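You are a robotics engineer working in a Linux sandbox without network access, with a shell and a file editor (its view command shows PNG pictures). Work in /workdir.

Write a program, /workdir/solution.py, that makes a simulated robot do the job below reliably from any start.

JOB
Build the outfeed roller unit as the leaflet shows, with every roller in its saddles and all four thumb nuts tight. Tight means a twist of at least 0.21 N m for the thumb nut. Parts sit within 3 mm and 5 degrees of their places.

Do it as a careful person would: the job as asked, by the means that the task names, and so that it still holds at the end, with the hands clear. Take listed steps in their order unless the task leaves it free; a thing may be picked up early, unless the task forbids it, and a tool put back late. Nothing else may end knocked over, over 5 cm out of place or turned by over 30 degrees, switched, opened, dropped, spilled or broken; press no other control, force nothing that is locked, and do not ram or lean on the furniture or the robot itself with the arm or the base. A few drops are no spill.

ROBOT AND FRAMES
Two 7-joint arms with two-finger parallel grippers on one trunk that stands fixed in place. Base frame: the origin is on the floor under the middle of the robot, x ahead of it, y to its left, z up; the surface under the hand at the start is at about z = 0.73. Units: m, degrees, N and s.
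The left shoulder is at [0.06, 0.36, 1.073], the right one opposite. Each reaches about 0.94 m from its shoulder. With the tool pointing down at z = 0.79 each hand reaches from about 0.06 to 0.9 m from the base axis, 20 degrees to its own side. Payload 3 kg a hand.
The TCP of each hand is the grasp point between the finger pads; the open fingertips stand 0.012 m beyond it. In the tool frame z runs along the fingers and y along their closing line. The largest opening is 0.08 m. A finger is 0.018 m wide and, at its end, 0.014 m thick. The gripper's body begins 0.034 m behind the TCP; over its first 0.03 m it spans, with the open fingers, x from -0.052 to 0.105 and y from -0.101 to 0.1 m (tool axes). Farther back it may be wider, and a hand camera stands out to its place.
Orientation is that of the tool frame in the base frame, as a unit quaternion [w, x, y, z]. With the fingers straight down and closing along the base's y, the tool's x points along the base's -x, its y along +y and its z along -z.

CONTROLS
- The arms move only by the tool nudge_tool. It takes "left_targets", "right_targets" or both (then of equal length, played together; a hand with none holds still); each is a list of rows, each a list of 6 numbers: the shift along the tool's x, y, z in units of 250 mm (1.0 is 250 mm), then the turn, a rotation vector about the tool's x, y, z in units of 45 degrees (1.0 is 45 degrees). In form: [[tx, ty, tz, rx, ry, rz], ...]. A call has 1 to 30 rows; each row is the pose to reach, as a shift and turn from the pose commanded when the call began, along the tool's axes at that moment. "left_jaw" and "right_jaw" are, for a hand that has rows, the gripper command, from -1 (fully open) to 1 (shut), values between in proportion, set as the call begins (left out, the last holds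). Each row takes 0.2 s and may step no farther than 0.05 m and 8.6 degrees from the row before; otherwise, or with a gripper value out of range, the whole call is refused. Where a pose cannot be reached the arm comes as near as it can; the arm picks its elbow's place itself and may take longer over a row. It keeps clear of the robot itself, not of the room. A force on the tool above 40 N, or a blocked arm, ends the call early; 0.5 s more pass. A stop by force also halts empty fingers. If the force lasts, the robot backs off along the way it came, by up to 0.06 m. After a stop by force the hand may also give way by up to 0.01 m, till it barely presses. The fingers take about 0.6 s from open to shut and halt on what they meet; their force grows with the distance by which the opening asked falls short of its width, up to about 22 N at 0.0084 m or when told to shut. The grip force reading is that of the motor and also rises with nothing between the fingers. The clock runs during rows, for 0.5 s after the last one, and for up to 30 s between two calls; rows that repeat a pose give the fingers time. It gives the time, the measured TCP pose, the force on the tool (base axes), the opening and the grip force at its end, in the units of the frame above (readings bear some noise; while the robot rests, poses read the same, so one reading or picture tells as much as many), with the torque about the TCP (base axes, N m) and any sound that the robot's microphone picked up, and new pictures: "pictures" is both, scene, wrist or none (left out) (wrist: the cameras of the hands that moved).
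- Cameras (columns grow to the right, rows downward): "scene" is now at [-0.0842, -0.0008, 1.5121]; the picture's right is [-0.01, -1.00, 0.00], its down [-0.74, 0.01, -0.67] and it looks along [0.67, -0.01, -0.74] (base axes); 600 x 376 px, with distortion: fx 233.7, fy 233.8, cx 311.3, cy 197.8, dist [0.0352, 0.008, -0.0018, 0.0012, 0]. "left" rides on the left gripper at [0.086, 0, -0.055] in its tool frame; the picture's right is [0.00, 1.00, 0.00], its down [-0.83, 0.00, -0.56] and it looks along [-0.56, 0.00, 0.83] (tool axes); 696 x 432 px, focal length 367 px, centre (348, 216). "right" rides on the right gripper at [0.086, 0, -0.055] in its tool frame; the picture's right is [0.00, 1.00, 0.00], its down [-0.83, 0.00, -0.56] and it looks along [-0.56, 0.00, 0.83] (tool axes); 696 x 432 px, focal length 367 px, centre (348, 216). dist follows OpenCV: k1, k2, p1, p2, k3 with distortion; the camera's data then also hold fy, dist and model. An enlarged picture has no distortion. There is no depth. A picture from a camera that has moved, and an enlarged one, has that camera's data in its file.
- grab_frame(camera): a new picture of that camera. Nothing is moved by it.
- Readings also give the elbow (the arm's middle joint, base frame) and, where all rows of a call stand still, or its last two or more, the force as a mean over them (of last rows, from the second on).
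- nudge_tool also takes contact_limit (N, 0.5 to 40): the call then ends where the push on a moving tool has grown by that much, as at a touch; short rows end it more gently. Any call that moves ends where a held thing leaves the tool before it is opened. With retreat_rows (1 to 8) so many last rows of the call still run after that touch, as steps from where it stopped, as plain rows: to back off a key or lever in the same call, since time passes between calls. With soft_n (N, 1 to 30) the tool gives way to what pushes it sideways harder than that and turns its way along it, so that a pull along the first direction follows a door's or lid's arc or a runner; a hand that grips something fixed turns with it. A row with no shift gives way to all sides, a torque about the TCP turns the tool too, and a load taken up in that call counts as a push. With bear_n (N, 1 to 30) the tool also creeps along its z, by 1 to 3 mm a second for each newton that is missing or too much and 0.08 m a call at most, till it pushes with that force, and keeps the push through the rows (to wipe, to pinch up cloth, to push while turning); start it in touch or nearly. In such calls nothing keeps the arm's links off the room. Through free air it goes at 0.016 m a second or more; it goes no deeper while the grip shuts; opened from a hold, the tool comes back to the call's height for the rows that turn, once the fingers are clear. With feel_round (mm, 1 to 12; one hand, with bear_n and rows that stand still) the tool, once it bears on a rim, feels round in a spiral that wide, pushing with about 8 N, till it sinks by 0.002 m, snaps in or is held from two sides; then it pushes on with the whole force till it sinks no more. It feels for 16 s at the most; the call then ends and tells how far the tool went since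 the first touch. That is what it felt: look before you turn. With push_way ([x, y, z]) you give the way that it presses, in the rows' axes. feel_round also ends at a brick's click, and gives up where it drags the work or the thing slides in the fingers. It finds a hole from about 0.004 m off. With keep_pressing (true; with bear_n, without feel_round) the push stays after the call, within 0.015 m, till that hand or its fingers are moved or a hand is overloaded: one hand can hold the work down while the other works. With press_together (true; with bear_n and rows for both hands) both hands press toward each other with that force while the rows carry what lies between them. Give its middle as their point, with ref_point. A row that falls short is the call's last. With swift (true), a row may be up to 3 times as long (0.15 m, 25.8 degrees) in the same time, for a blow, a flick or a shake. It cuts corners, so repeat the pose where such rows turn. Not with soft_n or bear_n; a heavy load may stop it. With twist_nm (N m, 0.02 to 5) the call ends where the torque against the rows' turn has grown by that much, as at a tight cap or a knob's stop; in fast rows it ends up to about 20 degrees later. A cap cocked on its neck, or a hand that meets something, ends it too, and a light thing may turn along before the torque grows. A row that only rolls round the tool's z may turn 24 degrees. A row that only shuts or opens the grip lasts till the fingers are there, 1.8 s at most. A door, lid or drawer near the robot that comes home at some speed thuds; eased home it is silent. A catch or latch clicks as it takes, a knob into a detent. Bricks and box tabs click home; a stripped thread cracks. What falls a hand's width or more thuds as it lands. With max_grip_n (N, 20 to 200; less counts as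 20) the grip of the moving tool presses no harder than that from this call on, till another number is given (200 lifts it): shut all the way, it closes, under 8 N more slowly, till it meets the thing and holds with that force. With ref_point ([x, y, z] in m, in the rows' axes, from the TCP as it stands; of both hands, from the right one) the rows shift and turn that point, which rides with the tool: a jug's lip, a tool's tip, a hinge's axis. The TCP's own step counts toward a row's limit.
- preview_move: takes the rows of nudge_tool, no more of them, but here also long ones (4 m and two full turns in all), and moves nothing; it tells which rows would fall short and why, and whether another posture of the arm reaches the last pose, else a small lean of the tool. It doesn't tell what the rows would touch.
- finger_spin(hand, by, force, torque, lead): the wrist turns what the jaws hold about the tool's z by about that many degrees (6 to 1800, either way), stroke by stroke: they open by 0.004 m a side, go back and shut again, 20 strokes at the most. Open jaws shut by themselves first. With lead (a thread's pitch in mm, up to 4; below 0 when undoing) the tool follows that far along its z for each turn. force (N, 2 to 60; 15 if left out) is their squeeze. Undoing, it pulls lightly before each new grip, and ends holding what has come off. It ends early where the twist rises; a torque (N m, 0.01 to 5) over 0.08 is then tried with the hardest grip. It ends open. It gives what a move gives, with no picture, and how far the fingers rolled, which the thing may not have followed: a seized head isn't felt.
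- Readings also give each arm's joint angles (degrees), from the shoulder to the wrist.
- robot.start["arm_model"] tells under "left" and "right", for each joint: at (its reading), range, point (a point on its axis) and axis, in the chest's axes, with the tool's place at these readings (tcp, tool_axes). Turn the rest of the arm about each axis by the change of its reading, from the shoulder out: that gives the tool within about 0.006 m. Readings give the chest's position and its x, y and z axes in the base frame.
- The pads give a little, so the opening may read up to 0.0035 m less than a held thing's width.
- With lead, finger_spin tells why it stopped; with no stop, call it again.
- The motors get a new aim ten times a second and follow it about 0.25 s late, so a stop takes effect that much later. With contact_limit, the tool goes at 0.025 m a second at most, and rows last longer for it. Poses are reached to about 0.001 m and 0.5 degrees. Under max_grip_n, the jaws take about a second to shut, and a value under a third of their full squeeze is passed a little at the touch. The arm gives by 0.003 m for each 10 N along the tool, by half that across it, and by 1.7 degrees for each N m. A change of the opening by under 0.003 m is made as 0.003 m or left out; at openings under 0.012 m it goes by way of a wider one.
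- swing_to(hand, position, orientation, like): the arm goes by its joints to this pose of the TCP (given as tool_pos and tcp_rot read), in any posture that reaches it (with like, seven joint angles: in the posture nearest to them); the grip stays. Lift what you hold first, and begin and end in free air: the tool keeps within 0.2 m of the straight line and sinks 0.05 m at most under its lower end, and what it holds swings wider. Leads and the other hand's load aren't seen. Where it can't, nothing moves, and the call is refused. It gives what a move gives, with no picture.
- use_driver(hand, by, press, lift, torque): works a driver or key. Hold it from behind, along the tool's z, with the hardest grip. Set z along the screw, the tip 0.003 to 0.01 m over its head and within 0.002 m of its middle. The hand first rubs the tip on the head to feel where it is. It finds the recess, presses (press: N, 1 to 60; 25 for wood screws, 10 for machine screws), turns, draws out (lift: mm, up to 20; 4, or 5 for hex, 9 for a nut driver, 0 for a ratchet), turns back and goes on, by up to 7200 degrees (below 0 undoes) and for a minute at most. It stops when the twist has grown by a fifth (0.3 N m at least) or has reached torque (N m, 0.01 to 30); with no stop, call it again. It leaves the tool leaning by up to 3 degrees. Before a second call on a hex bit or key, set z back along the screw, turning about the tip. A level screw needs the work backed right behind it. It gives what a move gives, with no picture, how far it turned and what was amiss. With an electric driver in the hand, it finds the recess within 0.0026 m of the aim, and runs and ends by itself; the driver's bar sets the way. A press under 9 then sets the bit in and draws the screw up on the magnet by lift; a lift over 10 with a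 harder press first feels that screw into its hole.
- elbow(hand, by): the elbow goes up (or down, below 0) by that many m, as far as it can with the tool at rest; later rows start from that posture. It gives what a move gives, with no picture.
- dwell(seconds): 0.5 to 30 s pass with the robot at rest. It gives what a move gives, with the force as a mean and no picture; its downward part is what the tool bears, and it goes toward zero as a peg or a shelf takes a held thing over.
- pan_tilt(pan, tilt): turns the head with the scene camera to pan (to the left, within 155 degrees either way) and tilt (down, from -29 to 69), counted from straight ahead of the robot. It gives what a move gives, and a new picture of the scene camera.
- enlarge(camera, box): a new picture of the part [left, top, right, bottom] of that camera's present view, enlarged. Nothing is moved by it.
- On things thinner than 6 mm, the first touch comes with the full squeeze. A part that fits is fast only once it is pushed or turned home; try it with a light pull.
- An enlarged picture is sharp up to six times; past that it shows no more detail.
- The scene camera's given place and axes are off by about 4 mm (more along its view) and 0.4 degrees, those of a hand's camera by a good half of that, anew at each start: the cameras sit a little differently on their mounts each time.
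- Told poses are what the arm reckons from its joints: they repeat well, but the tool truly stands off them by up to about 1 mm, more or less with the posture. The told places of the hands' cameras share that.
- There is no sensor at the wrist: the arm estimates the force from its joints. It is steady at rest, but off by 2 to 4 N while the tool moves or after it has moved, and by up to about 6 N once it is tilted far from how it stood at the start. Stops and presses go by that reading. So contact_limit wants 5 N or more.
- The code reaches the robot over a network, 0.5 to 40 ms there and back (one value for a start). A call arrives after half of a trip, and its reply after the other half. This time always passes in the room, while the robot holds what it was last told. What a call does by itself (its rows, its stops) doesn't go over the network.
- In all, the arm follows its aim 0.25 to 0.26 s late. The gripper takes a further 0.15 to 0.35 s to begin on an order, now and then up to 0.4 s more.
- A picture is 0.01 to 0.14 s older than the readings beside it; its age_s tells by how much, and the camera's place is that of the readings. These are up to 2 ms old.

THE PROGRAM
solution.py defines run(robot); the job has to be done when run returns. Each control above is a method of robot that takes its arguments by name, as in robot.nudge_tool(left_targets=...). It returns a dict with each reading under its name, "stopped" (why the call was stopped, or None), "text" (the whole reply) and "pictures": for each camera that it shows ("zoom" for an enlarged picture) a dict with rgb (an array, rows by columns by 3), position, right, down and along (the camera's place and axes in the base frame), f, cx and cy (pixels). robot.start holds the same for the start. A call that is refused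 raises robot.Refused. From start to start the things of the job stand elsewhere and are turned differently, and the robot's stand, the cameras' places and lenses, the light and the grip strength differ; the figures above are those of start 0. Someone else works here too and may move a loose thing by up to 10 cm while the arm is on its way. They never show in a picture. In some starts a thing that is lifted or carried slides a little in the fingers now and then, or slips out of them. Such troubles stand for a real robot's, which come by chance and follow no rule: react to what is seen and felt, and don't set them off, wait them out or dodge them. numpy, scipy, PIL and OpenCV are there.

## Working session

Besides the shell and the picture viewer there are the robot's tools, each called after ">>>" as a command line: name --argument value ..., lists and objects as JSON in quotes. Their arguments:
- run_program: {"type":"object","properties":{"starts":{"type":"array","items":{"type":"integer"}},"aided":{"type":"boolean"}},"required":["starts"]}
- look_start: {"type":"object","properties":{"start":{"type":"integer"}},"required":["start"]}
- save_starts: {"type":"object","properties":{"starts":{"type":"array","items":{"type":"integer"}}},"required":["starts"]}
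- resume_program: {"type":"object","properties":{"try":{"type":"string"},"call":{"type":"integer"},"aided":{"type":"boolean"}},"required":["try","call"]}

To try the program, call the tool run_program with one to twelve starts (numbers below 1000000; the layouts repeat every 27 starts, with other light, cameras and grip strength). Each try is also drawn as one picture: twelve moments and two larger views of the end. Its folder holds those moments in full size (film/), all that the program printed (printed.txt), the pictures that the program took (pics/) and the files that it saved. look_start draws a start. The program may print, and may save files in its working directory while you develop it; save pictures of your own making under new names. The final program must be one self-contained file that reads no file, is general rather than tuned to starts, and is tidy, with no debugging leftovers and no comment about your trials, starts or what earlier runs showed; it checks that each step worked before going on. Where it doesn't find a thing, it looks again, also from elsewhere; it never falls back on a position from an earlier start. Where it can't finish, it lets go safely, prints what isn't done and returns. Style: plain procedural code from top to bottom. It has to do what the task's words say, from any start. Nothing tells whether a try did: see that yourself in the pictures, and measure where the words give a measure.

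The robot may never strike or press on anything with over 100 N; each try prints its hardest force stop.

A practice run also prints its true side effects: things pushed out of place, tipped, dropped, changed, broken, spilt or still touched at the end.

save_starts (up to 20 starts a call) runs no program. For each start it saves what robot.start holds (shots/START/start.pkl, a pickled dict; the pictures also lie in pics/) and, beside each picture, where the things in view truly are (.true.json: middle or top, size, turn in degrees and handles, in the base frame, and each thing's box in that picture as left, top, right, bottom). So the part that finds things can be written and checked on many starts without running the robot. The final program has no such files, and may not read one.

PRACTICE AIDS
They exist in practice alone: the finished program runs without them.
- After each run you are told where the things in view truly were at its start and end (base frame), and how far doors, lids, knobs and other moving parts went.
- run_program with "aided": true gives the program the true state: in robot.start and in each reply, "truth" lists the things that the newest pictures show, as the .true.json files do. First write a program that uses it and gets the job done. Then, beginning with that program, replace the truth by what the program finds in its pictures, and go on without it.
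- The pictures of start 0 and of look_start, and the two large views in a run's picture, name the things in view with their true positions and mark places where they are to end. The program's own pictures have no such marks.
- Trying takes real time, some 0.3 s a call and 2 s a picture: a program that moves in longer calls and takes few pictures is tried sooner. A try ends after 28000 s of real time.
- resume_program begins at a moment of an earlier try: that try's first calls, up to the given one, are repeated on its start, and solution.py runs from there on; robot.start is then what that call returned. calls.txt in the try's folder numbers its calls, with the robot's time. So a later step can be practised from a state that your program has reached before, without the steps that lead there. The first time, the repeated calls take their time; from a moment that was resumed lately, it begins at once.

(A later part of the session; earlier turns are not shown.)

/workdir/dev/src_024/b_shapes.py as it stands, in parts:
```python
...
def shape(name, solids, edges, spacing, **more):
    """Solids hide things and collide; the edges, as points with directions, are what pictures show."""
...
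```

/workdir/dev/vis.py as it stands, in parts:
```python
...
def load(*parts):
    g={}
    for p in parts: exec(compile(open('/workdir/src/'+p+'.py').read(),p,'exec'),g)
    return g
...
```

```bash
cd /workdir && python3 dev/brief.py 024_start28 024_start29 024_start30 024_start34 024_start35 024_start38
```

```text
## 024_start28 (10 plain) 
survey True [sid [72 64] sad [75 78 78 76 80 72 77 53] rol [57 53 53 45] kee [81 79] thu [75 74 74 74] bas [73] mat [81] rol [75] sti [89] lea [72]]
c88 rai (705,60,756) l c1.6 w26+25 l0 sway S1
c118 rai (430,60,755) notake:p73
c122 rai#1 (431,60,757) +rai LOST:p75 notake:p75 searched
c130 rai (452,104,756) r c9.0 w32+25 l0 noseat noins:p78 down
c149 rai#1 (437,59,756) r c6.5 w26+11 l8 S0
c177 sad (570,-132,750) r c2.3 w24+25 l0 e(0,0,9) felt(0,0,-9) S5
c204 sad (768,59,736) u0.0 l c27.5 w24+25 l8 noseat noins:p100 down
c227 sad#1 (573,23,764) u0.0 r c15.5 w24+25 l30 noseat noins:p105 down
c250 sad#2 (542,-158,749) r c4.2 w16+25 l0 S3
c302 sad (351,-14,740) u0.0 r c16.3 w16+25 l45 noseat noins:p126 down
c323 sad#1 (580,50,767) r c2.3 w24+25 l0 S4
c349 sad (599,-211,750) r c5.2 w16+11 l0 e(0,0,10) felt(-1,-4,0) S7
c376 sad (425,-189,748) r c4.2 w16+25 l0 e(1,0,10) felt(0,0,-9) S0
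c403 sad (356,-137,736) u-0.0 l c16.5 w24+11 l45 noseat noins:p155 down
c426 sad#1 (482,-181,750) l c4.2 w16+25 l0 e(0,0,10) felt(-5,1,0) S6
c738 nut (645,-204,745) r c2.3 w29+25 l0 noseat noins:p250 down
c758 nut#1 (607,-171,746) r c2.3 w29+25 l0 sp1100 S1 sp1010 S1 sp63 S1
c801 nut (749,-195,740) u0.8 r c10.5 w29+25 l12 noseat noins:p267 down
c822 nut#1 (539,-235,745) r c2.3 w29+25 l0 sp1130 S3 sp990 S3 sp295 S3
The roller unit is built and its thumb nuts are tight.
END real 1562
## 024_start29 (12 plain) 
survey True [sid [73 81] sad [80 76 74 76 79 79 77 77] rol [64 62 66 59] kee [79 81] thu [76 73 74 75] bas [80] mat [83] rol [77] sti [90] lea [76]]
c88 rai (855,59,757) notake:p63
c93 rai#1 (853,59,756) +rai LOST:p65 notake:p65 searched
c123 rai (873,88,753) l c10.3 w32+25 l15 noseat noins:p77 down
c144 rai#1 (590,34,756) l c9.1 w32+25 l0 noseat noins:p82 down
c161 rai#2 (587,50,756) l c7.8 w26+11 l7 S0
c213 sad (517,103,745) u0.9 l c5.2 w16+25 l8 load!w15.3:p107 S6
c267 sad (501,-47,738) u-0.0 r c16.0 w24+25 l31 noseat noins:p120 down
c288 sad (518,-110,745) u0.9 r c5.2 w16+25 l7 S1
c314 sad#1 (589,-178,750) l c2.8 w24+25 l7 STOP[swing_to stopped (left hand): the held thing left the tool; the c] SOUND ['heard: thud'] noins:p133 down +sad searched
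c379 sad (913,-178,738) u0.0 r c41.6 w24+7 l29 noseat noins:p150 down
c402 sad#1 (724,38,765) u0.0 l c15.6 w24+25 l30 noseat noins:p155 down
c425 sad#2 (706,93,766) l c3.3 w24+25 l7 S2
c451 sad (888,-228,750) r c11.6 w24+25 l23 noseat noins:p168 down
c474 sad#1 (587,-188,749) r c4.6 w16+25 l0 S7
c500 sad (521,-295,746) u0.9 r c7.3 w16+25 l20 load!w15.3:p184 S0
c690 nut (851,-127,747) r c12.1 w29+25 l15 noseat noins:p239 down
c758 nut#1 (582,-167,745) l c2.3 w29+25 l0 sp1020 S2 sp1120 S2 sp863 S2
c852 nut (905,-281,745) u0.0 r c15.9 w29+25 l38 load!w29.0:p280 noins:p280 down
c875 nut#1 (615,-181,746) u-1.0 r c35.5 w29+25 l45 noseat noins:p285
Traceback (most recent call last):
  File "solution.py", line 1694, in run
    try: plain_run(robot)
         ~~~~~~~~~^^^^^^^
  File "solution.py", line 1598, in run
    build(job)
    ~~~~~^^^^^
  File "solution.py", line 1567, in build
    if not fit_all(job, model):
           ~~~~~~~^^^^^^^^^^^^
  File "solution.py", line 1681, in fit_all
    def fit_all(job, model): return model.name != STOP_AT and plain_fit_all(job, model)
                                                              ~~~~~~~~~~~~~^^^^^^^^^^^^
  File "solution.py", line 1557, in fit_all
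    fit_part(job, min(loose_parts(job, model), key=lambda part: (part.tries // 3, distance(part.pose, job.base.pose))))
    ~~~~~~~~^^^^^^^^^^^^^^^^^^^^^^^^^^^^^^^^^^^^^^^^^^^^^^^^^^^^^^^^^^^^^^^^^^^^^^^^^^^^^^^^^^^^^^^^^^^^^^^^^^^^^^^^^^^
  File "solution.py", line 1630, in w
    r = f(*a, **k)
  File "solution.py", line 1516, in fit_part
    set_down(job, hand)
    ~~~~~~~~^^^^^^^^^^^
  File "solution.py", line 1630, in w
    r = f(*a, **k)
  File "solution.py", line 1382, in set_down
    let_go(job, hand)
    ~~~~~~^^^^^^^^^^^
  File "solution.py", line 1360, in let_go
    check(job, hand, part)
    ~~~~~^^^^^^^^^^^^^^^^^
  File "solution.py", line 1370, in check
    return find_again(job, views, part) and part.seat is not None
           ~~~~~~~~~~^^^^^^^^^^^^^^^^^^
  File "solution.py", line 1630, in w
    r = f(*a, **k)
  File "solution.py", line 1630, in w
    r = f(*a, **k)
  File "solution.py", line 1047, in find_again
    spot(job, views, part.model, HIGH)
    ~~~~^^^^^^^^^^^^^^^^^^^^^^^^^^^^^^
  File "solution.py", line 1013, in spot
    for seed in outline_seeds(rest, model, top) if model.outline else tint_seeds(rest, model, relief(job), top):
                                                                      ~~~~~~~~~~^^^^^^^^^^^^^^^^^^^^^^^^^^^^^^^
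  File "solution.py", line 530, in tint_seeds
    laid, valid = (np.array(a) for a in zip(*(from_above(v, patch, height) for v, patch in zip(views, patches))))
                                        ~~~^^^^^^^^^^^^^^^^^^^^^^^^^^^^^^^^^^^^^^^^^^^^^^^^^^^^^^^^^^^^^^^^^^^^^
  File "solution.py", line 530, in <genexpr>
    laid, valid = (np.array(a) for a in zip(*(from_above(v, patch, height) for v, patch in zip(views, patches))))
                                              ~~~~~~~~~~^^^^^^^^^^^^^^^^^^
  File "solution.py", line 455, in from_above
    near = cv2.circle(np.zeros(CELLS, np.uint8), tuple(((view.eye[:2] - CORNER) / CELL)[::-1].astype(int).tolist()),
cv2.error: OpenCV(4.12.0) /io/opencv/modules/imgproc/src/drawing.cpp:1912: error: (-215:Assertion failed) radius >= 0 && thickness <= MAX_THICKNESS && 0 <= shift && shift <= XY_SHIFT in function 'circ
END real 1358
## 024_start30 (11 plain) 
survey True [sid [61 56] sad [68 74 67 65 59 58 55 52] rol [57 57 55 46] kee [62 59] thu [59 57 56 55] bas [64] mat [77] rol [74] sti [86] lea [68]]
c88 rai (581,-89,756) l c1.6 w26+25 l0 sway S1
c116 rai (922,-179,743) u0.0 r c36.4 w32+25 l38 noseat noins:p74 REF down
c143 rai#1 (580,-77,751) u-0.0 l c15.4 w32+25 l37 noseat noins:p79 LOST:p81 down +rai searched
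c186 rai (555,-106,756) r c2.7 w26+17 l7
c216 rai#1 (792,-87,772) r c2.6 w26+25 l8 S0
c292 sad (505,-98,738) u-0.0 LOST:p122 notake:p122 +sad searched
c324 sad (505,-99,738) u0.0 l c15.5 w24+25 l30 noseat noins:p131 down
c345 sad#1 (723,-57,764) r c2.3 w24+25 l0 S3
c373 sad (506,-236,738) u0.0 l c14.9 w24+25 l45 noseat noins:p144 down
c396 sad#1 (714,-55,768) r c4.2 w16+25 l0 S0
c450 sad (512,-384,738) u-0.0 r c22.5 w24+25 l22 load!w23.8:p165 noins:p165 down
c471 sad#1 (573,-308,751) r c4.2 w16+25 l0 noseat noins:p172 e(0,1,4) down
c498 sad#2 (718,-77,768) r c4.2 w16+25 l0 S1
c548 sad (811,-514,739) u0.0 r c22.0 w24+25 l30 noseat noins:p193 down
c569 sad#1 (576,-334,751) r c7.6 w16+25 l23 noseat noins:p200 down
c596 sad#2 (709,-47,767) l c7.8 w16+25 l22 load!w15.2:p208 S6
c758 str (710,-457,752) r c1.9 w22+25 l0 sway S1
c789 nut (728,-274,746) r c2.3 w29+25 l0 STOP[nudge_tool stopped in row 2 (right hand): the held thing left the] load!w0.0:p264 noins:p264 down +nut searched
c816 nut (730,-274,747) r c6.4 w29+25 l0 STOP[nudge_tool stopped in row 2 (right hand): the held thing left the] load!w0.0:p272 noins:p272 down +nut searched
c940 nut (636,-343,746) r c2.3 w29+25 l0 noseat noins:p307 down
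c967 nut#1 (600,173,745) r c2.3 w29+25 l0 sp1100 S0 sp1000 S0 sp341 e(10,-40,-28)
c1012 nut#2 (790,-229,804) S0 notake:p323
c1018 nut (906,-423,737) r c13.3 w29+25 l23 noseat noins:p326 down
c1041 nut#1 (592,169,745) l c6.0 w29+25 l0 sp1120 e(-39,-11,-30) S2 sp1120 e(-38,-12,-29) S2 sp63 S2 sp309 S0
The roller unit is built and its thumb nuts are tight.
END real 1771
## 024_start34 (15 plain) 
survey True [sid [69 64] sad [65 67 73 77 74 72 72 71] rol [67 70 63 59] kee [76 76] thu [73 70 70 71] bas [73] mat [79] rol [74] sti [87] lea [68]]
c141 sad (669,-137,751) r c2.3 w24+25 l0 e(0,0,9) felt(-1,0,-9) S5
c198 sad (861,-63,736) u0.0 r c33.6 w24+17 l23 noseat noins:p98 down
c219 sad#1 (672,51,764) u-0.0 r c14.9 w24+25 l30 noseat noins:p103 down
c240 sad#2 (656,37,767) l c2.3 w24+25 l0 S4
c564 nut (731,-132,746) r c10.0 w29+25 l8 noseat noins:p206 down
c585 nut#1 (628,-167,745) r c2.3 w29+25 l0 sp1080 S0 sp990 S0 sp332 S0
c628 nut (830,-140,746) r c10.4 w29+25 l15 noseat noins:p223 down
c649 nut#1 (615,-189,745) r c2.3 w29+25 l0 sp1040 S1 sp1000 S1 sp158 S1
c740 nut (851,-262,738) r c10.5 w29+25 l10 noseat noins:p252 down
c761 nut#1 (572,-164,745) l c2.3 w29+25 l0 sp1150 S2 sp1130 S2 sp266 S2
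The roller unit is built and its thumb nuts are tight.
END real 1315
## 024_start35 (15 plain) 
survey True [sid [66 58] sad [71 68 70 63 64 63 60 59] rol [59 56 53 52] kee [60 59] thu [64 72 64 60] bas [67] mat [77] rol [71] sti [87] lea [65]]
c245 sad (505,-269,749) r c8.5 w24+25 l0 noseat noins:p114 down
c266 sad#1 (613,-91,768) r c4.2 w16+25 l0 S0
c318 sad (415,-243,742) r c4.7 w16+25 l0 e(1,0,9) felt(0,0,-9) S7
c345 sad (674,-462,742) u-0.0 r c14.8 w16+25 l30 noseat noins:p143 down
c366 sad#1 (595,-281,750) r c4.7 w16+25 l0 S1
c603 nut (804,-216,740) r c9.9 w29+25 l4 noseat noins:p218 down
c623 nut#1 (482,225,746) r c2.3 w29+25 l0 sp1090 S3 sp980 S3 sp127 S3
c668 nut (801,-297,739) r c9.8 w29+25 l1 noseat noins:p235 down
c688 nut#1 (496,228,746) r c2.3 w29+25 l0 sp1070 S0 sp1010 S0 sp314 S0
The roller unit is built and its thumb nuts are tight.
END real 1441
## 024_start38 (6 plain) 
survey True [sid [66 70] sad [78 71 68 72 69 72 72 73] rol [63 59 59 56] kee [72 71] thu [77 70 77 75] bas [70] mat [81] rol [76] sti [91] lea [70]]
c115 rai (481,60,755) l c1.6 w26+25 l0 STOP[nudge_tool stopped in row 2 (left hand): the held thing left the ] load!w0.0:p73 noins:p73 down +rai searched
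c230 sad (620,-205,749) r c4.6 w16+17 l0 e(0,0,10) felt(0,0,-10) S5
c257 sad (657,-214,750) r c4.2 w16+25 l0 STOP[swing_to stopped (right hand): the held thing left the tool; the ] SOUND ['heard: thud'] noins:p115 down +sad searched
c294 sad (608,-105,750) u-0.0 r c14.9 w16+25 l30 noseat noins:p124 down
c315 sad#1 (591,-157,750) r c2.3 w24+25 l0 e(0,1,10) felt(-2,-2,0) S3
c342 sad (416,-174,744) u0.9 r c5.2 w16+25 l3 S0
c424 sad (707,-356,737) u-0.0 notake:p160
c430 sad#1 (706,-356,737) u0.0
Traceback (most recent call last):
  File "solution.py", line 1694, in run
    try: plain_run(robot)
         ~~~~~~~~~^^^^^^^
  File "solution.py", line 1598, in run
    build(job)
    ~~~~~^^^^^
  File "solution.py", line 1567, in build
    if not fit_all(job, model):
           ~~~~~~~^^^^^^^^^^^^
  File "solution.py", line 1681, in fit_all
    def fit_all(job, model): return model.name != STOP_AT and plain_fit_all(job, model)
                                                              ~~~~~~~~~~~~~^^^^^^^^^^^^
  File "solution.py", line 1557, in fit_all
    fit_part(job, min(loose_parts(job, model), key=lambda part: (part.tries // 3, distance(part.pose, job.base.pose))))
    ~~~~~~~~^^^^^^^^^^^^^^^^^^^^^^^^^^^^^^^^^^^^^^^^^^^^^^^^^^^^^^^^^^^^^^^^^^^^^^^^^^^^^^^^^^^^^^^^^^^^^^^^^^^^^^^^^^^
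  File "solution.py", line 1630, in w
    r = f(*a, **k)
  File "solution.py", line 1511, in fit_part
    plan = plan_grip(job, part, [hand]) if look_closely(job, part, rough) else None
                                           ~~~~~~~~~~~~^^^^^^^^^^^^^^^^^^
  File "solution.py", line 1630, in w
    r = f(*a, **k)
  File "solution.py", line 1332, in look_closely
    return (find_again(job, views, part) and part.seat is None and distance(part.pose, expected) < 0.012
            ~~~~~~~~~~^^^^^^^^^^^^^^^^^^
  File "solution.py", line 1630, in w
    r = f(*a, **k)
  File "solution.py", line 1630, in w
    r = f(*a, **k)
  File "solution.py", line 1047, in find_again
    spot(job, views, part.model, HIGH)
    ~~~~^^^^^^^^^^^^^^^^^^^^^^^^^^^^^^
  File "solution.py", line 1013, in spot
    for seed in outline_seeds(rest, model, top) if model.outline else tint_seeds(rest, model, relief(job), top):
                                                                      ~~~~~~~~~~^^^^^^^^^^^^^^^^^^^^^^^^^^^^^^^
  File "solution.py", line 530, in tint_seeds
    laid, valid = (np.array(a) for a in zip(*(from_above(v, patch, height) for v, patch in zip(views, patches))))
                                        ~~~^^^^^^^^^^^^^^^^^^^^^^^^^^^^^^^^^^^^^^^^^^^^^^^^^^^^^^^^^^^^^^^^^^^^^
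  File "solution.py", line 530, in <genexpr>
    laid, valid = (np.array(a) for a in zip(*(from_above(v, patch, height) for v, patch in zip(views, patches))))
                                              ~~~~~~~~~~^^^^^^^^^^^^^^^^^^
  File "solution.py", line 455, in from_above
    near = cv2.circle(np.zeros(CELLS, np.uint8), tuple(((view.eye[:2] - CORNER) / CELL)[::-1].astype(int).tolist()),
cv2.error: OpenCV(4.12.0) /io/opencv/modules/imgproc/src/drawing.cpp:1912: error: (-215:Assertion failed) radius >= 0 && thickness <= MAX_THICKNESS && 0 <= shift && shift <= XY_SHIFT in function 'circ
END real 556
```

```bash
cd /workdir && cat dev/seg.sh; dev/seg.sh 024_start30 995 1104 | cut -c1-230
```

```text
#!/bin/bash
awk "/c$2 p[0-9]+\] ==/{p=1} /c$3 p[0-9]+\] ==/{p=0} p" /workdir/runs/$1/printed.txt | grep -v -E "STOP.*as much" | sed -E 's/ +/ /g; s/\[ /[/g; s/^\[[0-9]+ /[/; s/(lean [0-9]+) \[.*/\1/' | cut -c1-${4:-140}
```

```bash
cd /workdir && dev/seg.sh 024_start30 967 1041 250; grep -n "e\?rr \[ *10\.\|err \[ *-3[89]" runs/024_start30/printed.txt | cut -c1-260; sed -n '990,1012p' runs/024_start30/calls.txt | cut -c1-200
```

```text
[c967 p309] == thumb nut try 1 at [600 173 745] up [-0. 0. 1.] real 1406
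[c973 p311] found True seat None sup 0.74 moved [1.1 0.6 0.2] 
[c973 p311] grip right c2.3 w29+25 lean 0 held [0. -0. 10.]
[c975 p311] move right True err [-0.6 0.1 0.4] [-0.1 -0.4 0.2] goal [601 173 755] lean 0
[c977 p311] take True
[c978 p312] load True w28.1 sup 0.59 d [-0.3 -0. -0.4] [0. 0.5 -0. ]
[c982 p313] load True w28.1 sup 0.61 d [0. 0. 0.] [0. 0. 0.]
[c982 p313] unit True [-0.1 0.3 0.2] [-0.0, 0.0, 0.07]
[c984 p314] load True w28.1 sup 0.65 d [0. 0. -0.] [-0. -0.1 0. ]
[c984 p314] unit True [0. -0.5 0.1] [0.0, -0.0, 0.01]
[c986 p314] move right True err [0.6 -0.2 0.2] [-0.1 -0.1 0. ] goal [792 -220 823] lean 0
[c986 p314] pushed [0.6 -0.5 0.1]
[c987 p315] load True w27.7 sup 0.69 d [-1. 0. -0.2] [0. 0.8 -0. ]
[c987 p315] insert True
[c988 p315] spin 1100.0 7
[c994 p317] unit True [-0.1 -0.4 -0. ] [-0.01, -0.0, -0.06]
[c994 p317] found True seat 0 sup 0.74 moved [1. 0.5 1.7] 
[c997 p317] move right True err [0.3 -0.2 0.2] [0. 0.3 0. ] goal [792 -220 819] lean 0
[c998 p317] spin 1000.0 7
[c1003 p319] unit True [0.3 -0.5 -0.2] [0.01, 0.0, -0.12]
[c1003 p319] found True seat 0 sup 0.74 moved [-0.1 0.6 -3.3] 
[c1006 p319] move right True err [-0.2 -0.4 0.1] [-0.2 0.2 -0.3] goal [792 -220 816] lean 0
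[c1007 p319] STOP finger_spin the arm has no room for the strokes
[c1007 p319] spin 341.0 9
[c1008 p319] move right True err [-1.3 2. -3.4] [-0.5 -0.1 -0.4] goal [792 -219 856] lean 1
[c1009 p319] move right True err [1.3 -2.1 3.6] [0.4 0.2 0.1] goal [792 -219 856] lean 1
[c1011 p320] move right False err [9.9 -40.4 -27.6] [0.4 -0.1 0.6] goal [780 -168 896] lean 1
[c1012 p321] unit True [-0.2 -0.6 -0.1] [-0.01, -0.01, -0.29]
[c1012 p321] found True seat None sup 0.81 moved [-1. -7.7 -1.6] 
[c1012 p321] tighten None
[c1012 p321] == thumb nut try 2 at [790 -229 804] up [0. -0. 1.] real 1571
[c1018 p323] found True seat 0 sup 0.70 moved [0.6 3.3 -0.2] 
[c1018 p323] take False (look)
[c1018 p323] == thumb nut try 0 at [906 -423 737] up [0. 0. 1.] real 1575
[c1024 p325] found True seat None sup 0.74 moved [-0.4 -0.7 -0.9] 
[c1024 p325] grip right c13.3 w29+25 lean 23 held [0. -0. 10.]
[c1028 p325] move right True err [0.1 0.1 0.5] [-0.1 0.2 0.1] goal [901 -423 745] lean 23
[c1030 p325] take True
[c1031 p326] load True w27.7 sup 0.82 d [-0.4 -0. -0.5] [0. 0.1 -0. ]
[c1031 p326] noseat [-0.1 -0. 9.8] [0. -157.4 -0. ]
[c1031 p326] insert False
[c1035 p326] move right False err [-0.1 0.5 1.4] [0.1 0.1 -0. ] goal [591 170 756] lean 4
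[c1041 p328] found True seat None sup 0.75 moved [0.9 -1.5 -3.1] 
[c1041 p328] set_down None
571:[1919 c1069 p335]    move left False err [-38.9 -10.9 -30.5] [-0.3 -0.  -0. ] goal [841  47 900] lean 1 [17.2, 77.4, 24.8, 25.0, -24.2, 79.0, -194.0]
576:[1999 c1079 p337]    move left False err [-38.4 -12.  -29.2] [ 0.  -0.  -0.1] goal [838  49 895] lean 1 [17.3, 77.6, 24.8, 24.9, -24.2, 79.4, -194.1]
990 1632.2 s nudge_tool
991 1633.2 s nudge_tool
992 1633.2 s grab_frame
993 1634.5 s nudge_tool
994 1634.5 s grab_frame
995 1638.5 s swing_to
996 1639.6 s nudge_tool
997 1641.3 s nudge_tool
998 1707.6 s finger_spin
999 1708.5 s nudge_tool
1000 1709.9 s nudge_tool
1001 1709.9 s grab_frame
1002 1711.3 s nudge_tool
1003 1711.3 s grab_frame
1004 1715.0 s swing_to
1005 1716.1 s nudge_tool
1006 1717.8 s nudge_tool
1007 1775.2 s finger_spin
1008 1776.4 s nudge_tool
1009 1777.9 s nudge_tool
1010 1777.9 s grab_frame
1011 1778.7 s nudge_tool
1012 1778.7 s grab_frame
```

```bash
cd /workdir && grep -E "c(9[89][0-9]|10[0-9][0-9]|110[0-9]) p" runs/024_start30/printed.txt | grep -E "move|spin" | sed -E 's/ +/ /g' | cut -c1-200; grep -h "STOP finger_spin" runs/02[234]*/printed.txt | sed -E 's/^[^]]*\] +//' | cut -c1-100 | sort | uniq -c; python3 - <<'EOF'
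import pickle
d=pickle.load(open('/workdir/shots/0/start.pkl','rb'))
print(d['arm_model']['right']['range'], d['arm_model']['left']['range'])
EOF
```

```text
[1564 c986 p314] move right True err [ 0.6 -0.2 0.2] [-0.1 -0.1 0. ] goal [ 792 -220 823] lean 0 [10.9, 53.0, -0.2, 74.4, 0.7, 52.5, -80.0]
[1564 c988 p315] spin 1100.0 7
[1634 c994 p317] found True seat 0 sup 0.74 moved [1. 0.5 1.7] 
[1641 c997 p317] move right True err [ 0.3 -0.2 0.2] [0. 0.3 0. ] goal [ 792 -220 819] lean 0 [11.6, 53.7, -1.2, 73.5, 1.4, 53.1, 10.1]
[1641 c998 p317] spin 1000.0 7
[1711 c1003 p319] found True seat 0 sup 0.74 moved [-0.1 0.6 -3.3] 
[1717 c1006 p319] move right True err [-0.2 -0.4 0.1] [-0.2 0.2 -0.3] goal [ 792 -220 816] lean 0 [11.4, 53.8, -0.8, 73.9, 0.6, 52.5, 10.8]
[1717 c1007 p319] STOP finger_spin the arm has no room for the strokes
[1717 c1007 p319] spin 341.0 9
[1776 c1008 p319] move right True err [-1.3 2. -3.4] [-0.5 -0.1 -0.4] goal [ 792 -219 856] lean 1 [52.3, 85.9, -83.0, 69.4, 83.1, 85.2, 119.2]
[1777 c1009 p319] move right True err [ 1.3 -2.1 3.6] [0.4 0.2 0.1] goal [ 792 -219 856] lean 1 [51.1, 84.9, -82.7, 68.5, 82.8, 86.0, 118.4]
[1778 c1011 p320] move right False err [ 9.9 -40.4 -27.6] [ 0.4 -0.1 0.6] goal [ 780 -168 896] lean 1 [52.9, 90.3, -90.9, 69.1, 90.8, 91.5, 118.6]
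[1778 c1012 p321] found True seat None sup 0.81 moved [-1. -7.7 -1.6] 
[1789 c1018 p323] found True seat 0 sup 0.70 moved [ 0.6 3.3 -0.2] 
[1796 c1024 p325] found True seat None sup 0.74 moved [-0.4 -0.7 -0.9] 
[1807 c1028 p325] move right True err [0.1 0.1 0.5] [-0.1 0.2 0.1] goal [ 901 -423 745] lean 23 [-4.5, 76.6, 0.1, 49.8, 3.3, 31.4, -7.3]
[1817 c1035 p326] move right False err [-0.1 0.5 1.4] [ 0.1 0.1 -0. ] goal [591 170 756] lean 4 [40.7, 61.0, 4.9, 70.4, 0.2, 47.6, -76.6]
[1822 c1041 p328] found True seat None sup 0.75 moved [ 0.9 -1.5 -3.1] 
[1832 c1049 p330] found True seat None sup 0.78 moved [ 0.4 -1.1 1.4] 
[1836 c1051 p330] move left True err [ 0.2 -0.4 0.4] [0.1 0.1 0.2] goal [592 168 756] lean 0 [19.4, 35.3, 0.3, 121.2, -0.5, 23.6, -80.0]
[1849 c1062 p333] move left True err [ 0.1 -0.5 2. ] [-0.1 -0. 0.2] goal [793 32 823] lean 1 [24.2, 71.7, 0.0, 39.7, -0.2, 68.0, 24.1]
[1849 c1064 p334] spin 1120.0 7
[1919 c1069 p335] move left False err [-38.9 -10.9 -30.5] [-0.3 -0. -0. ] goal [841 47 900] lean 1 [17.2, 77.4, 24.8, 25.0, -24.2, 79.0, -194.0]
[1919 c1070 p336] found True seat 2 sup 0.74 moved [-1.2 0.6 -1.3] 
[1929 c1074 p336] move left True err [0.1 0.3 0. ] [ 0. 0. -0.2] goal [790 32 818] lean 0 [25.6, 71.7, -3.5, 40.5, 3.7, 67.9, 22.9]
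[1929 c1075 p336] spin 1120.0 7
[1999 c1079 p337] move left False err [-38.4 -12. -29.2] [ 0. -0. -0.1] goal [838 49 895] lean 1 [17.3, 77.6, 24.8, 24.9, -24.2, 79.4, -194.1]
[1999 c1080 p338] found True seat 2 sup 0.71 moved [-0. 0.1 -3.3] 
[2010 c1084 p338] move left True err [0.1 0.6 0.1] [ 0. -0.1 -0.1] goal [787 34 815] lean 0 [25.0, 69.3, -2.0, 45.5, 2.0, 65.2, 23.4]
[2010 c1085 p338] STOP finger_spin the twist at the wrist rose to the torque asked for
[2010 c1085 p338] spin 63.0 2
[2030 c1090 p340] found True seat 2 sup 0.76 moved [ 1.7 -2.1 0.7] 
[2041 c1095 p340] move right True err [-0.4 0.3 -0.1] [-0.2 -0.1 0. ] goal [ 792 -226 815] lean 0 [9.5, 53.6, 1.3, 74.6, -1.6, 51.8, 11.2]
[2041 c1096 p340] STOP finger_spin the twist at the wrist rose to the torque asked for
[2041 c1096 p340] spin 309.0 6
[2093 c1101 p342] found True seat 0 sup 0.75 moved [-0.8 6.7 -1.1] 
      1 STOP finger_spin the arm has no room for the strokes
     35 STOP finger_spin the twist at the wrist rose to the torque asked for
[[-164.0, 164.0], [-99.0, 99.0], [-164.0, 164.0], [6.0, 174.0], [-164.0, 164.0], [-33.0, 179.0], [-209.0, 119.0]] [[-164.0, 164.0], [-99.0, 99.0], [-164.0, 164.0], [6.0, 174.0], [-164.0, 164.0], [-33.0, 179.0], [-209.0, 119.0]]
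```

```bash
cd /workdir && dev/seg.sh 024_start29 852 999 200 | head -40; ls runs/024_start29/pics | tail -14; cat dev/vis.py | head -60; cat dev/why.py
```

```text
[c852 p277] == thumb nut try 0 at [905 -281 745] up [0. 1. 0.] real 1317
[c858 p279] found True seat None sup 0.72 moved [5.4 -0.6 -1.4] 
[c858 p279] grip right c15.9 w29+25 lean 38 held [-0. -0. 8.]
[c862 p279] move right True err [-0. 0.1 -0.1] [0.4 0.1 -0. ] goal [905 -281 750] lean 38
[c864 p279] take True
[c865 p280] load False w29.0 sup 0.25 d [0. 0. 0.] [0. 0. 0.]
[c865 p280] insert False
[c869 p280] move right True err [0.3 -0.3 0.3] [0.1 0.2 0.2] goal [615 -183 754] lean 30
[c875 p282] found True seat None sup 0.74 moved [2.3 -0.8 -1.7] 
[c875 p282] set_down None
[c875 p282] == thumb nut try 1 at [615 -181 746] up [0. 0. -1.] real 1335
[c881 p284] found True seat None sup 0.66 moved [-0.2 0.2 0.8] 
[c881 p284] grip right c35.5 w29+25 lean 45 held [-4. -0. 5.5]
[c883 p284] move right True err [-1. -0.1 0.2] [-0. 0.2 -0.1] goal [616 -181 753] lean 45
[c885 p284] take True
[c886 p285] load True w27.3 sup 0.56 d [0. -0. 0.1] [-0. 0.1 -0. ]
[c886 p285] noseat [-4.6 -0. 5.4] [-0. -44.9 0. ]
[c886 p285] insert False
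[c890 p285] move right False err [1.2 -0. 1.8] [0.1 -0.2 -0.1] goal [617 -183 755] lean 30
Traceback (most recent call last):
 File "solution.py", line 1694, in run
 try: plain_run(robot)
 ~~~~~~~~~^^^^^^^
 File "solution.py", line 1598, in run
 build(job)
 ~~~~~^^^^^
 File "solution.py", line 1567, in build
 if not fit_all(job, model):
 ~~~~~~~^^^^^^^^^^^^
 File "solution.py", line 1681, in fit_all
 def fit_all(job, model): return model.name != STOP_AT and plain_fit_all(job, model)
 ~~~~~~~~~~~~~^^^^^^^^^^^^
 File "solution.py", line 1557, in fit_all
 fit_part(job, min(loose_parts(job, model), key=lambda part: (part.tries // 3, distance(part.pose, job.base.pose))))
 ~~~~~~~~^^^^^^^^^^^^^^^^^^^^^^^^^^^^^^^^^^^^^^^^^^^^^^^^^^^^^^^^^^^^^^^^^^^^^^^^^^^^^^^^^^^^^^^^^^^^^^^^^^^^^^^^^^^
 File "solution.py", line 1630, in w
 r = f(*a, **k)
 File "solution.py", line 1516, in fit_part
 set_down(job, hand)
 ~~~~~~~~^^^^^^^^^^^
928_right.json
928_right.png
930_right.json
930_right.png
935_right.json
935_right.png
937_right.json
937_right.png
942_right.json
942_right.png
950_right.json
950_right.png
952_right.json
952_right.png
import pickle,json,glob,sys,time
def load(*parts):
    g={}
    for p in parts: exec(compile(open('/workdir/src/'+p+'.py').read(),p,'exec'),g)
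    return g
def loadpic(path):
    import cv2
    d=json.load(open(path+'.json')); d['rgb']=cv2.imread(path+'.png')[:,:,::-1].copy(); return d
def draw(g,view,things,im=None,scale=1,col=(255,0,0)):
    import cv2,numpy as np
    if im is None: im=cv2.resize(view.rgb,None,fx=scale,fy=scale,interpolation=cv2.INTER_CUBIC)
    for m,pose in things:
        P,T,v=(a[0] for a in g['visible_edges'](m,pose[None],view.eye))
        h=min(m.spacing*.2,.0006)
        a=g['project'](view,P[v]-T[v]*h)[0]; b=g['project'](view,P[v]+T[v]*h)[0]
        for p,q in zip(a,b):
            if np.abs(p).max()>5000: continue
            cv2.line(im,tuple((((p+.5)*scale-.5)*16).astype(int)),tuple((((q+.5)*scale-.5)*16).astype(int)),col,1,cv2.LINE_AA,4)
    return im
def sheet(path,ims,nc):
    import cv2,numpy as np
    H=max(i.shape[0] for i in ims);W=max(i.shape[1] for i in ims)
    ims=[np.pad(i,((0,H-i.shape[0]),(0,W-i.shape[1]),(0,0))) for i in ims]
    while len(ims)%nc: ims.append(ims[0]*0)
    cv2.imwrite(path,np.vstack([np.hstack(ims[i:i+nc]) for i in range(0,len(ims),nc)])[:,:,::-1])
from rl import *
run=sys.argv[1]; ims=[]
for kind,vs,ts,truth,k,h in loadlog(run):
    if kind=='again' and vs[-1]['n'] in map(int,sys.argv[2:]):
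        T=logthings(ts); part=T[k]; V=[logview(run,p) for p in vs]; before=part.pose
        job=Record(things=T,base=[t for t in T if t.model is BASE][0],floor=[t for t in T if t.model is MAT][0].pose[2,3]-.009); others=others_than(job,part)
        def spy(view,p,scr):
            _,n,m,s,L=match_edges(view,p.model,p.pose,.9*MM,scr); W=L[:,None] if p.model.outline else (n@view.pose[:3,:3]@spokes(Z,12).T)**4
            return round(float(np.min(agreement(m,s,.6*MM)@W/(W.sum(0)+2))),2)
        g['spot']=lambda *a:None
        r=find_again(job,V,part)
        print(vs[-1]['n'],r,mm(before[:3,3]),mm(part.pose[:3,3]),part.pose[2,:3],'sup %.2f'%support(V,part.model,part.pose,others),[spy(v,part,others) for v in V],'possible',is_possible(job,part),'floor',mm(job.floor),[(t['centre'],t['yaw'],t['tilt']) for t in truth if part.model.name.split()[-1] in t['name'] and np.linalg.norm(part.pose[:3,3]-t['centre'])<.12])
        ims+=[full(v,[(part.model,part.pose)],.6) if part.model.outline else cv2.resize(crop(v,[(part.model,part.pose)],part.pose[:3,3],100,2)[76:324],(418,259)) for v in V]
save(ims,4)
```

```bash
cd /workdir && cat dev/rl.py; ./py dev/why.py 024_start29 279 282 284 287; cp v/a.png v/a1.png; cat dev/load.py; ./py dev/load.py 024_start29 280 285; python3 - <<'EOF'
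import cv2,numpy as np
a=cv2.imread('/workdir/v/a1.png'); b=cv2.imread('/workdir/v/a.png')
W=max(a.shape[1],b.shape[1]); cv2.imwrite('/workdir/v/b.png',np.vstack([np.pad(i,((0,0),(0,W-i.shape[1]),(0,0))) for i in (a,b)]))
EOF
```

```text
import sys; sys.path.insert(0,'/workdir/dev')
from d10 import *
import cv2
np.set_printoptions(precision=2,suppress=True,linewidth=200)
MODELS = {m.name: m for m in (*PARTS, BASE, MAT, RACK, STICKS, LEAFLET)}
def state(run,call):
    st=pickle.load(open(f'/workdir/runs/{run}/states.pkl','rb')); k=max([c for c in st if c<=call] or [min(st)]); d=pickle.loads(st[k])
    job=Record(**{'tried':[],**d}); job.load=None; job.readings={h+'_grip_width':.08 for h in HANDS}
    job.things=[Record(**{**t,'model':MODELS[t['model']]}) for t in d['things']]; job.base=things_of(job,BASE)[0]
    job.lenses={h:Record(**{**l,'open':cv2.imdecode(l['open'],0)}) for h,l in d['lenses'].items()}
    return job
def pics(run): return sorted((int(os.path.basename(f).split('_')[0]),f[:-4]) for f in glob.glob(f'/workdir/runs/{run}/pics/*.png'))
def getview(job,run,n,w=.08):
    f=pics(run)[n-1][1]; h=f.split('_')[-1]; job.readings[h+'_grip_width']=w
    p=loadpic(f); v=tool_view(job,h,p); v.rgb=p['rgb']; v.hand=h; return v
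def crop(v,things,at,half=70,scale=4,gamma=.6,mask=True):
    im=(255*(v.rgb/255.)**gamma).astype(np.uint8)
    if mask: im=np.where(v.open[...,None]>0,im,im//2+np.uint8([0,0,50]))
    im=cv2.resize(im,None,fx=scale,fy=scale,interpolation=cv2.INTER_CUBIC)
    for (m,p),col in zip(things,[(255,0,0),(0,255,0),(0,255,255)]*9): im=draw(g,v,[(m,p)],im,scale,col)
    c=project(v,np.asarray(at))[0]; x,y=(np.clip(c,half,np.array(v.open.shape[::-1])-half)*scale).astype(int); h=half*scale
    return im[y-h:y+h,x-h:x+h]
def mm(v): return np.round(np.asarray(v)*1e3,1)
def rv(R): return np.round(Rotation.from_matrix(R).as_rotvec(degrees=True),2)
def logview(run,pv):
    f=pics(run)[pv['n']-1][1]; p=loadpic(f); v=make_view(p); vars(v).update({k:x for k,x in pv.items() if k not in('levels','open')}); v.open=cv2.imdecode(pv['open'],0); v.rgb=p['rgb']; return v
def logthings(ts): return [Record(**{**t,'model':MODELS[t['model']]}) for t in ts]
def loadlog(run): return pickle.load(open(f'/workdir/runs/{run}/log.pkl','rb'))
def full(v,things,scale=1.3,gamma=.6):
    im=(255*(v.rgb/255.)**gamma).astype(np.uint8); im=cv2.resize(im,None,fx=scale,fy=scale,interpolation=cv2.INTER_CUBIC)
    for (m,p),col in zip(things,[(255,0,0),(0,255,0),(0,255,255)]*19): im=draw(g,v,[(m,p)],im,scale,col)
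    return im
def save(ims,cols=2,name='a'):
    ims=list(ims)+[np.zeros_like(ims[0])]*(-len(ims)%cols)
    cv2.imwrite(f'/workdir/v/{name}.png',np.vstack([np.hstack(ims[i:i+cols]) for i in range(0,len(ims),cols)])[...,::-1])
279 True [ 905.  -281.5  745.3] [ 910.4 -282.   743.9] [ 0.  1. -0.] sup 0.72 [0.65, 0.57] possible True floor 729.9 []
282 True [ 613.1 -180.9  747.9] [ 615.4 -181.7  746.2] [ 0.  0. -1.] sup 0.74 [0.64, 0.67] possible True floor 729.9 []
284 True [ 615.4 -181.7  746.2] [ 615.2 -181.4  747.1] [ 0. -0. -1.] sup 0.66 [0.57, 0.52] possible True floor 729.9 []
287 False [ 613.9 -179.2  755.4] [ 613.9 -179.2  755.4] [-0.97 -0.   -0.26] sup 0.18 [0.12, 0.14] possible True floor 729.9 []
from rl import *
run=sys.argv[1]; ims=[]
for kind,vs,ts,truth,load,h in loadlog(run):
    if kind=='load' and vs[-1]['n'] in map(int,sys.argv[2:]):
        v=logview(run,vs[0]); part=logthings([load])[0]; T=logthings(ts)
        job=Record(things=T,load=part,readings={h+'_grip_width':part.width-.001})
        r=measure_load(job,h,v); pose=v.tool@part.held
        tr=[(mm(pose[:3,3]-t['centre']),t['yaw'],t['tilt']) for t in truth if part.model.name.split()[-1] in t['name'] and np.linalg.norm(pose[:3,3]-t['centre'])<.02]
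        print(v.n,r,'held',mm(part.held[:3,3]),part.held[:3,2],'sup %.2f'%support([in_tool_frame(v)],part.model,part.held,(),.3*MM),tr)
        ims.append(crop(v,[(part.model,pose)],pose[:3,3],100,2,mask=False))
save(ims,4)
280 False held [0.2 0.  7.9] [-0.79  0.   -0.61] sup 0.25 []
285 True held [-4.6 -0.   5.4] [-0.71  0.    0.71] sup 0.56 []
```

View /workdir/v/b.png

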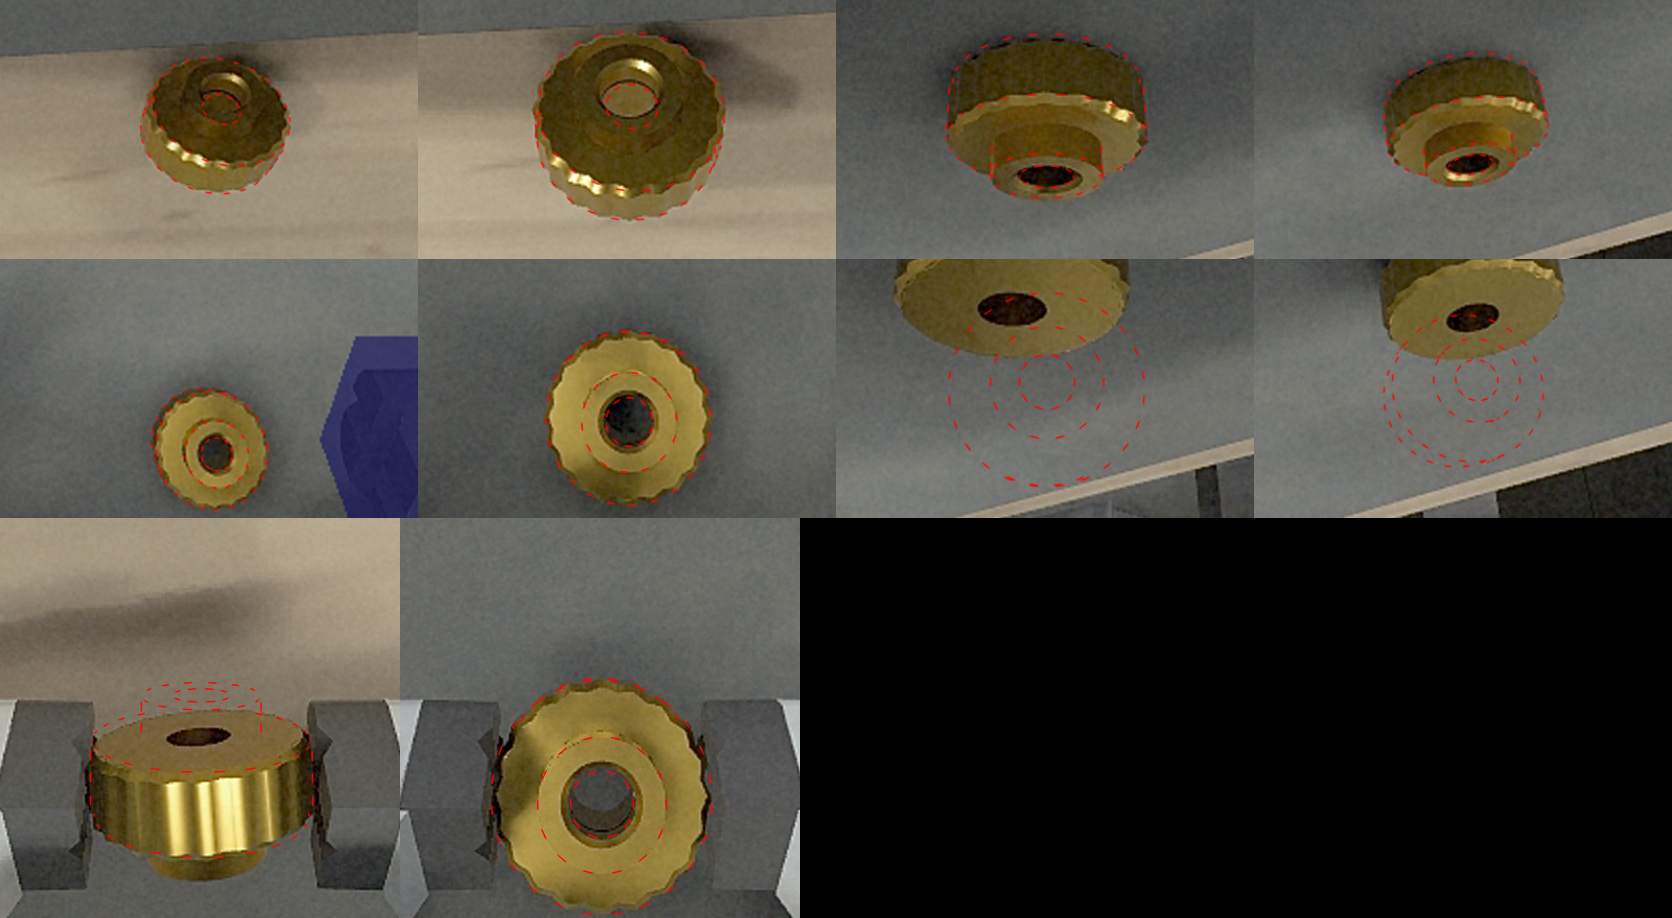

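```bash
cd /workdir && dev/seg.sh 024_start30 471 498 200 | head -24; echo; dev/seg.sh 024_start30 569 596 200 | head -20; echo; dev/seg.sh 024_start30 940 967 200 | head -16; echo; dev/seg.sh 024_start28 738 758 200 | head
```

```text
[c471 p167] == saddle try 1 at [573 -308 751] up [-0. 0. 1.] real 796
[c477 p169] found True seat None sup 0.82 moved [0.4 0.6 -2. ] terr [-0.3 -0.4 -0.3]
[c477 p169] grip right c4.2 w16+25 lean 0 held [0. -0. 12.5]
[c479 p169] move right True err [0.4 -0.5 0.7] [-0. -0.1 -0.1] goal [573 -307 762] lean 0
[c481 p169] take True
[c482 p170] load True w15.2 sup 0.75 d [-0.5 -0.1 -0.5] [0. -0.1 -0. ]
[c486 p171] load True w15.2 sup 0.60 d [0.2 0.2 0.1] [-0. -0.2 0. ]
[c486 p171] unit True [-0.9 0.6 -0.6] [0.0, 0.01, 0.11]
[c488 p172] load True w15.2 sup 0.75 d [3.8 -0.1 -4.6] [0. -6.1 -0. ]
[c488 p172] noseat [4. -0. 8.2] [0. 173.6 0. ]
[c488 p172] insert False
[c492 p172] move right False err [0.2 0.7 4.5] [0. 0.1 -0.1] goal [719 -78 775] lean 2
[c498 p174] unit True [1.2 -0.4 0.4] [0.01, -0.01, 0.11]
[c498 p174] found True seat None sup 0.72 moved [2.7 -0.4 -4.1] terr [-0.6 -0.4 0.3]
[c498 p174] set_down None

[c569 p195] == saddle try 1 at [576 -334 751] up [0. 0. 1.] real 885
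[c575 p197] found True seat None sup 0.74 moved [0.2 -0.3 -1.1] terr [-0.7 -0.9 -0.1]
[c575 p197] grip right c7.6 w16+25 lean 23 held [0. -0. 15.]
[c577 p197] move right True err [-0. -0.6 0.1] [0. 0. 0.1] goal [580 -339 763] lean 23
[c579 p197] take True
[c580 p198] load True w15.2 sup 0.67 d [-0.1 0.1 -0.2] [-0. -0.1 0. ]
[c584 p199] load True w15.2 sup 0.65 d [0. -0. 0.] [0. 0. -0.]
[c584 p199] unit True [0.2 -0.4 -0.1] [-0.0, -0.01, 0.06]
[c586 p200] load True w15.2 sup 0.89 d [3. -0.1 1.5] [0. 13. -0.]
[c586 p200] noseat [2.8 -0. 16.6] [-0. -144.5 0. ]
[c586 p200] insert False
[c590 p200] move right True err [0.7 0.1 0.2] [0.1 -0.1 0. ] goal [713 -50 786] lean 19
[c596 p202] unit True [-0.1 -0.1 -0.1] [-0.0, 0.0, 0.06]
[c596 p202] found True seat None sup 0.67 moved [-2.1 0.7 -2.3] terr [0.3 -0.9 -0.4]
[c596 p202] set_down None

[c940 p302] == thumb nut try 0 at [636 -343 746] up [0. 0.1 1. ] real 1388
[c946 p304] found True seat None sup 0.68 moved [-1.3 -0.7 0.7] 
[c946 p304] grip right c2.3 w29+25 lean 0 held [0. -0. 10.]
[c948 p304] move right True err [0.2 -0.5 0.1] [0. -0. 0.1] goal [635 -343 756] lean 0
[c950 p304] take True
[c951 p305] load True w28.4 sup 0.52 d [-0.1 0. -0.2] [0. 0.7 -0. ]
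[c955 p306] load True w28.4 sup 0.63 d [-2.8 -0. 2.1] [0. -0.3 0. ]
[c955 p306] unit True [-0.6 -0.6 -0.3] [-0.0, -0.01, -0.1]
[c957 p307] load True w28.4 sup 0.63 d [-0. -0. -0.] [0. 0. 0.]
[c957 p307] noseat [-3.4 -0. 12. ] [0. -179.6 -0. ]
[c957 p307] insert False
[c961 p307] move right True err [-0.2 -0. 0.6] [-0. -0.3 0.2] goal [602 172 756] lean 0
[c967 p309] found True seat None sup 0.75 moved [1. -0. -0.3] 
[c967 p309] set_down None

[c738 p247] == thumb nut try 0 at [645 -204 745] up [0. 0. 1.] real 1244
[c743 p249] found True seat None sup 0.71 moved [-0.3 -0.3 -0.3] 
[c743 p249] grip right c2.3 w29+25 lean 0 held [0. -0. 10.]
[c745 p249] move right True err [-0.1 -0.3 0.2] [0.1 -0.2 -0.1] goal [645 -204 755] lean 0
[c747 p249] take True
[c748 p250] load True w28.6 sup 0.65 d [-1.7 -0. -0.3] [-0. 0.9 0. ]
[c748 p250] noseat [-2.1 -0. 9.9] [0. -179.1 0. ]
[c748 p250] insert False
[c752 p250] move right True err [0.6 0.4 1.3] [0.2 -0.1 -0.1] goal [606 -172 754] lean 6
[c758 p252] found True seat None sup 0.68 moved [-2.1 -0.8 0.7] 
```

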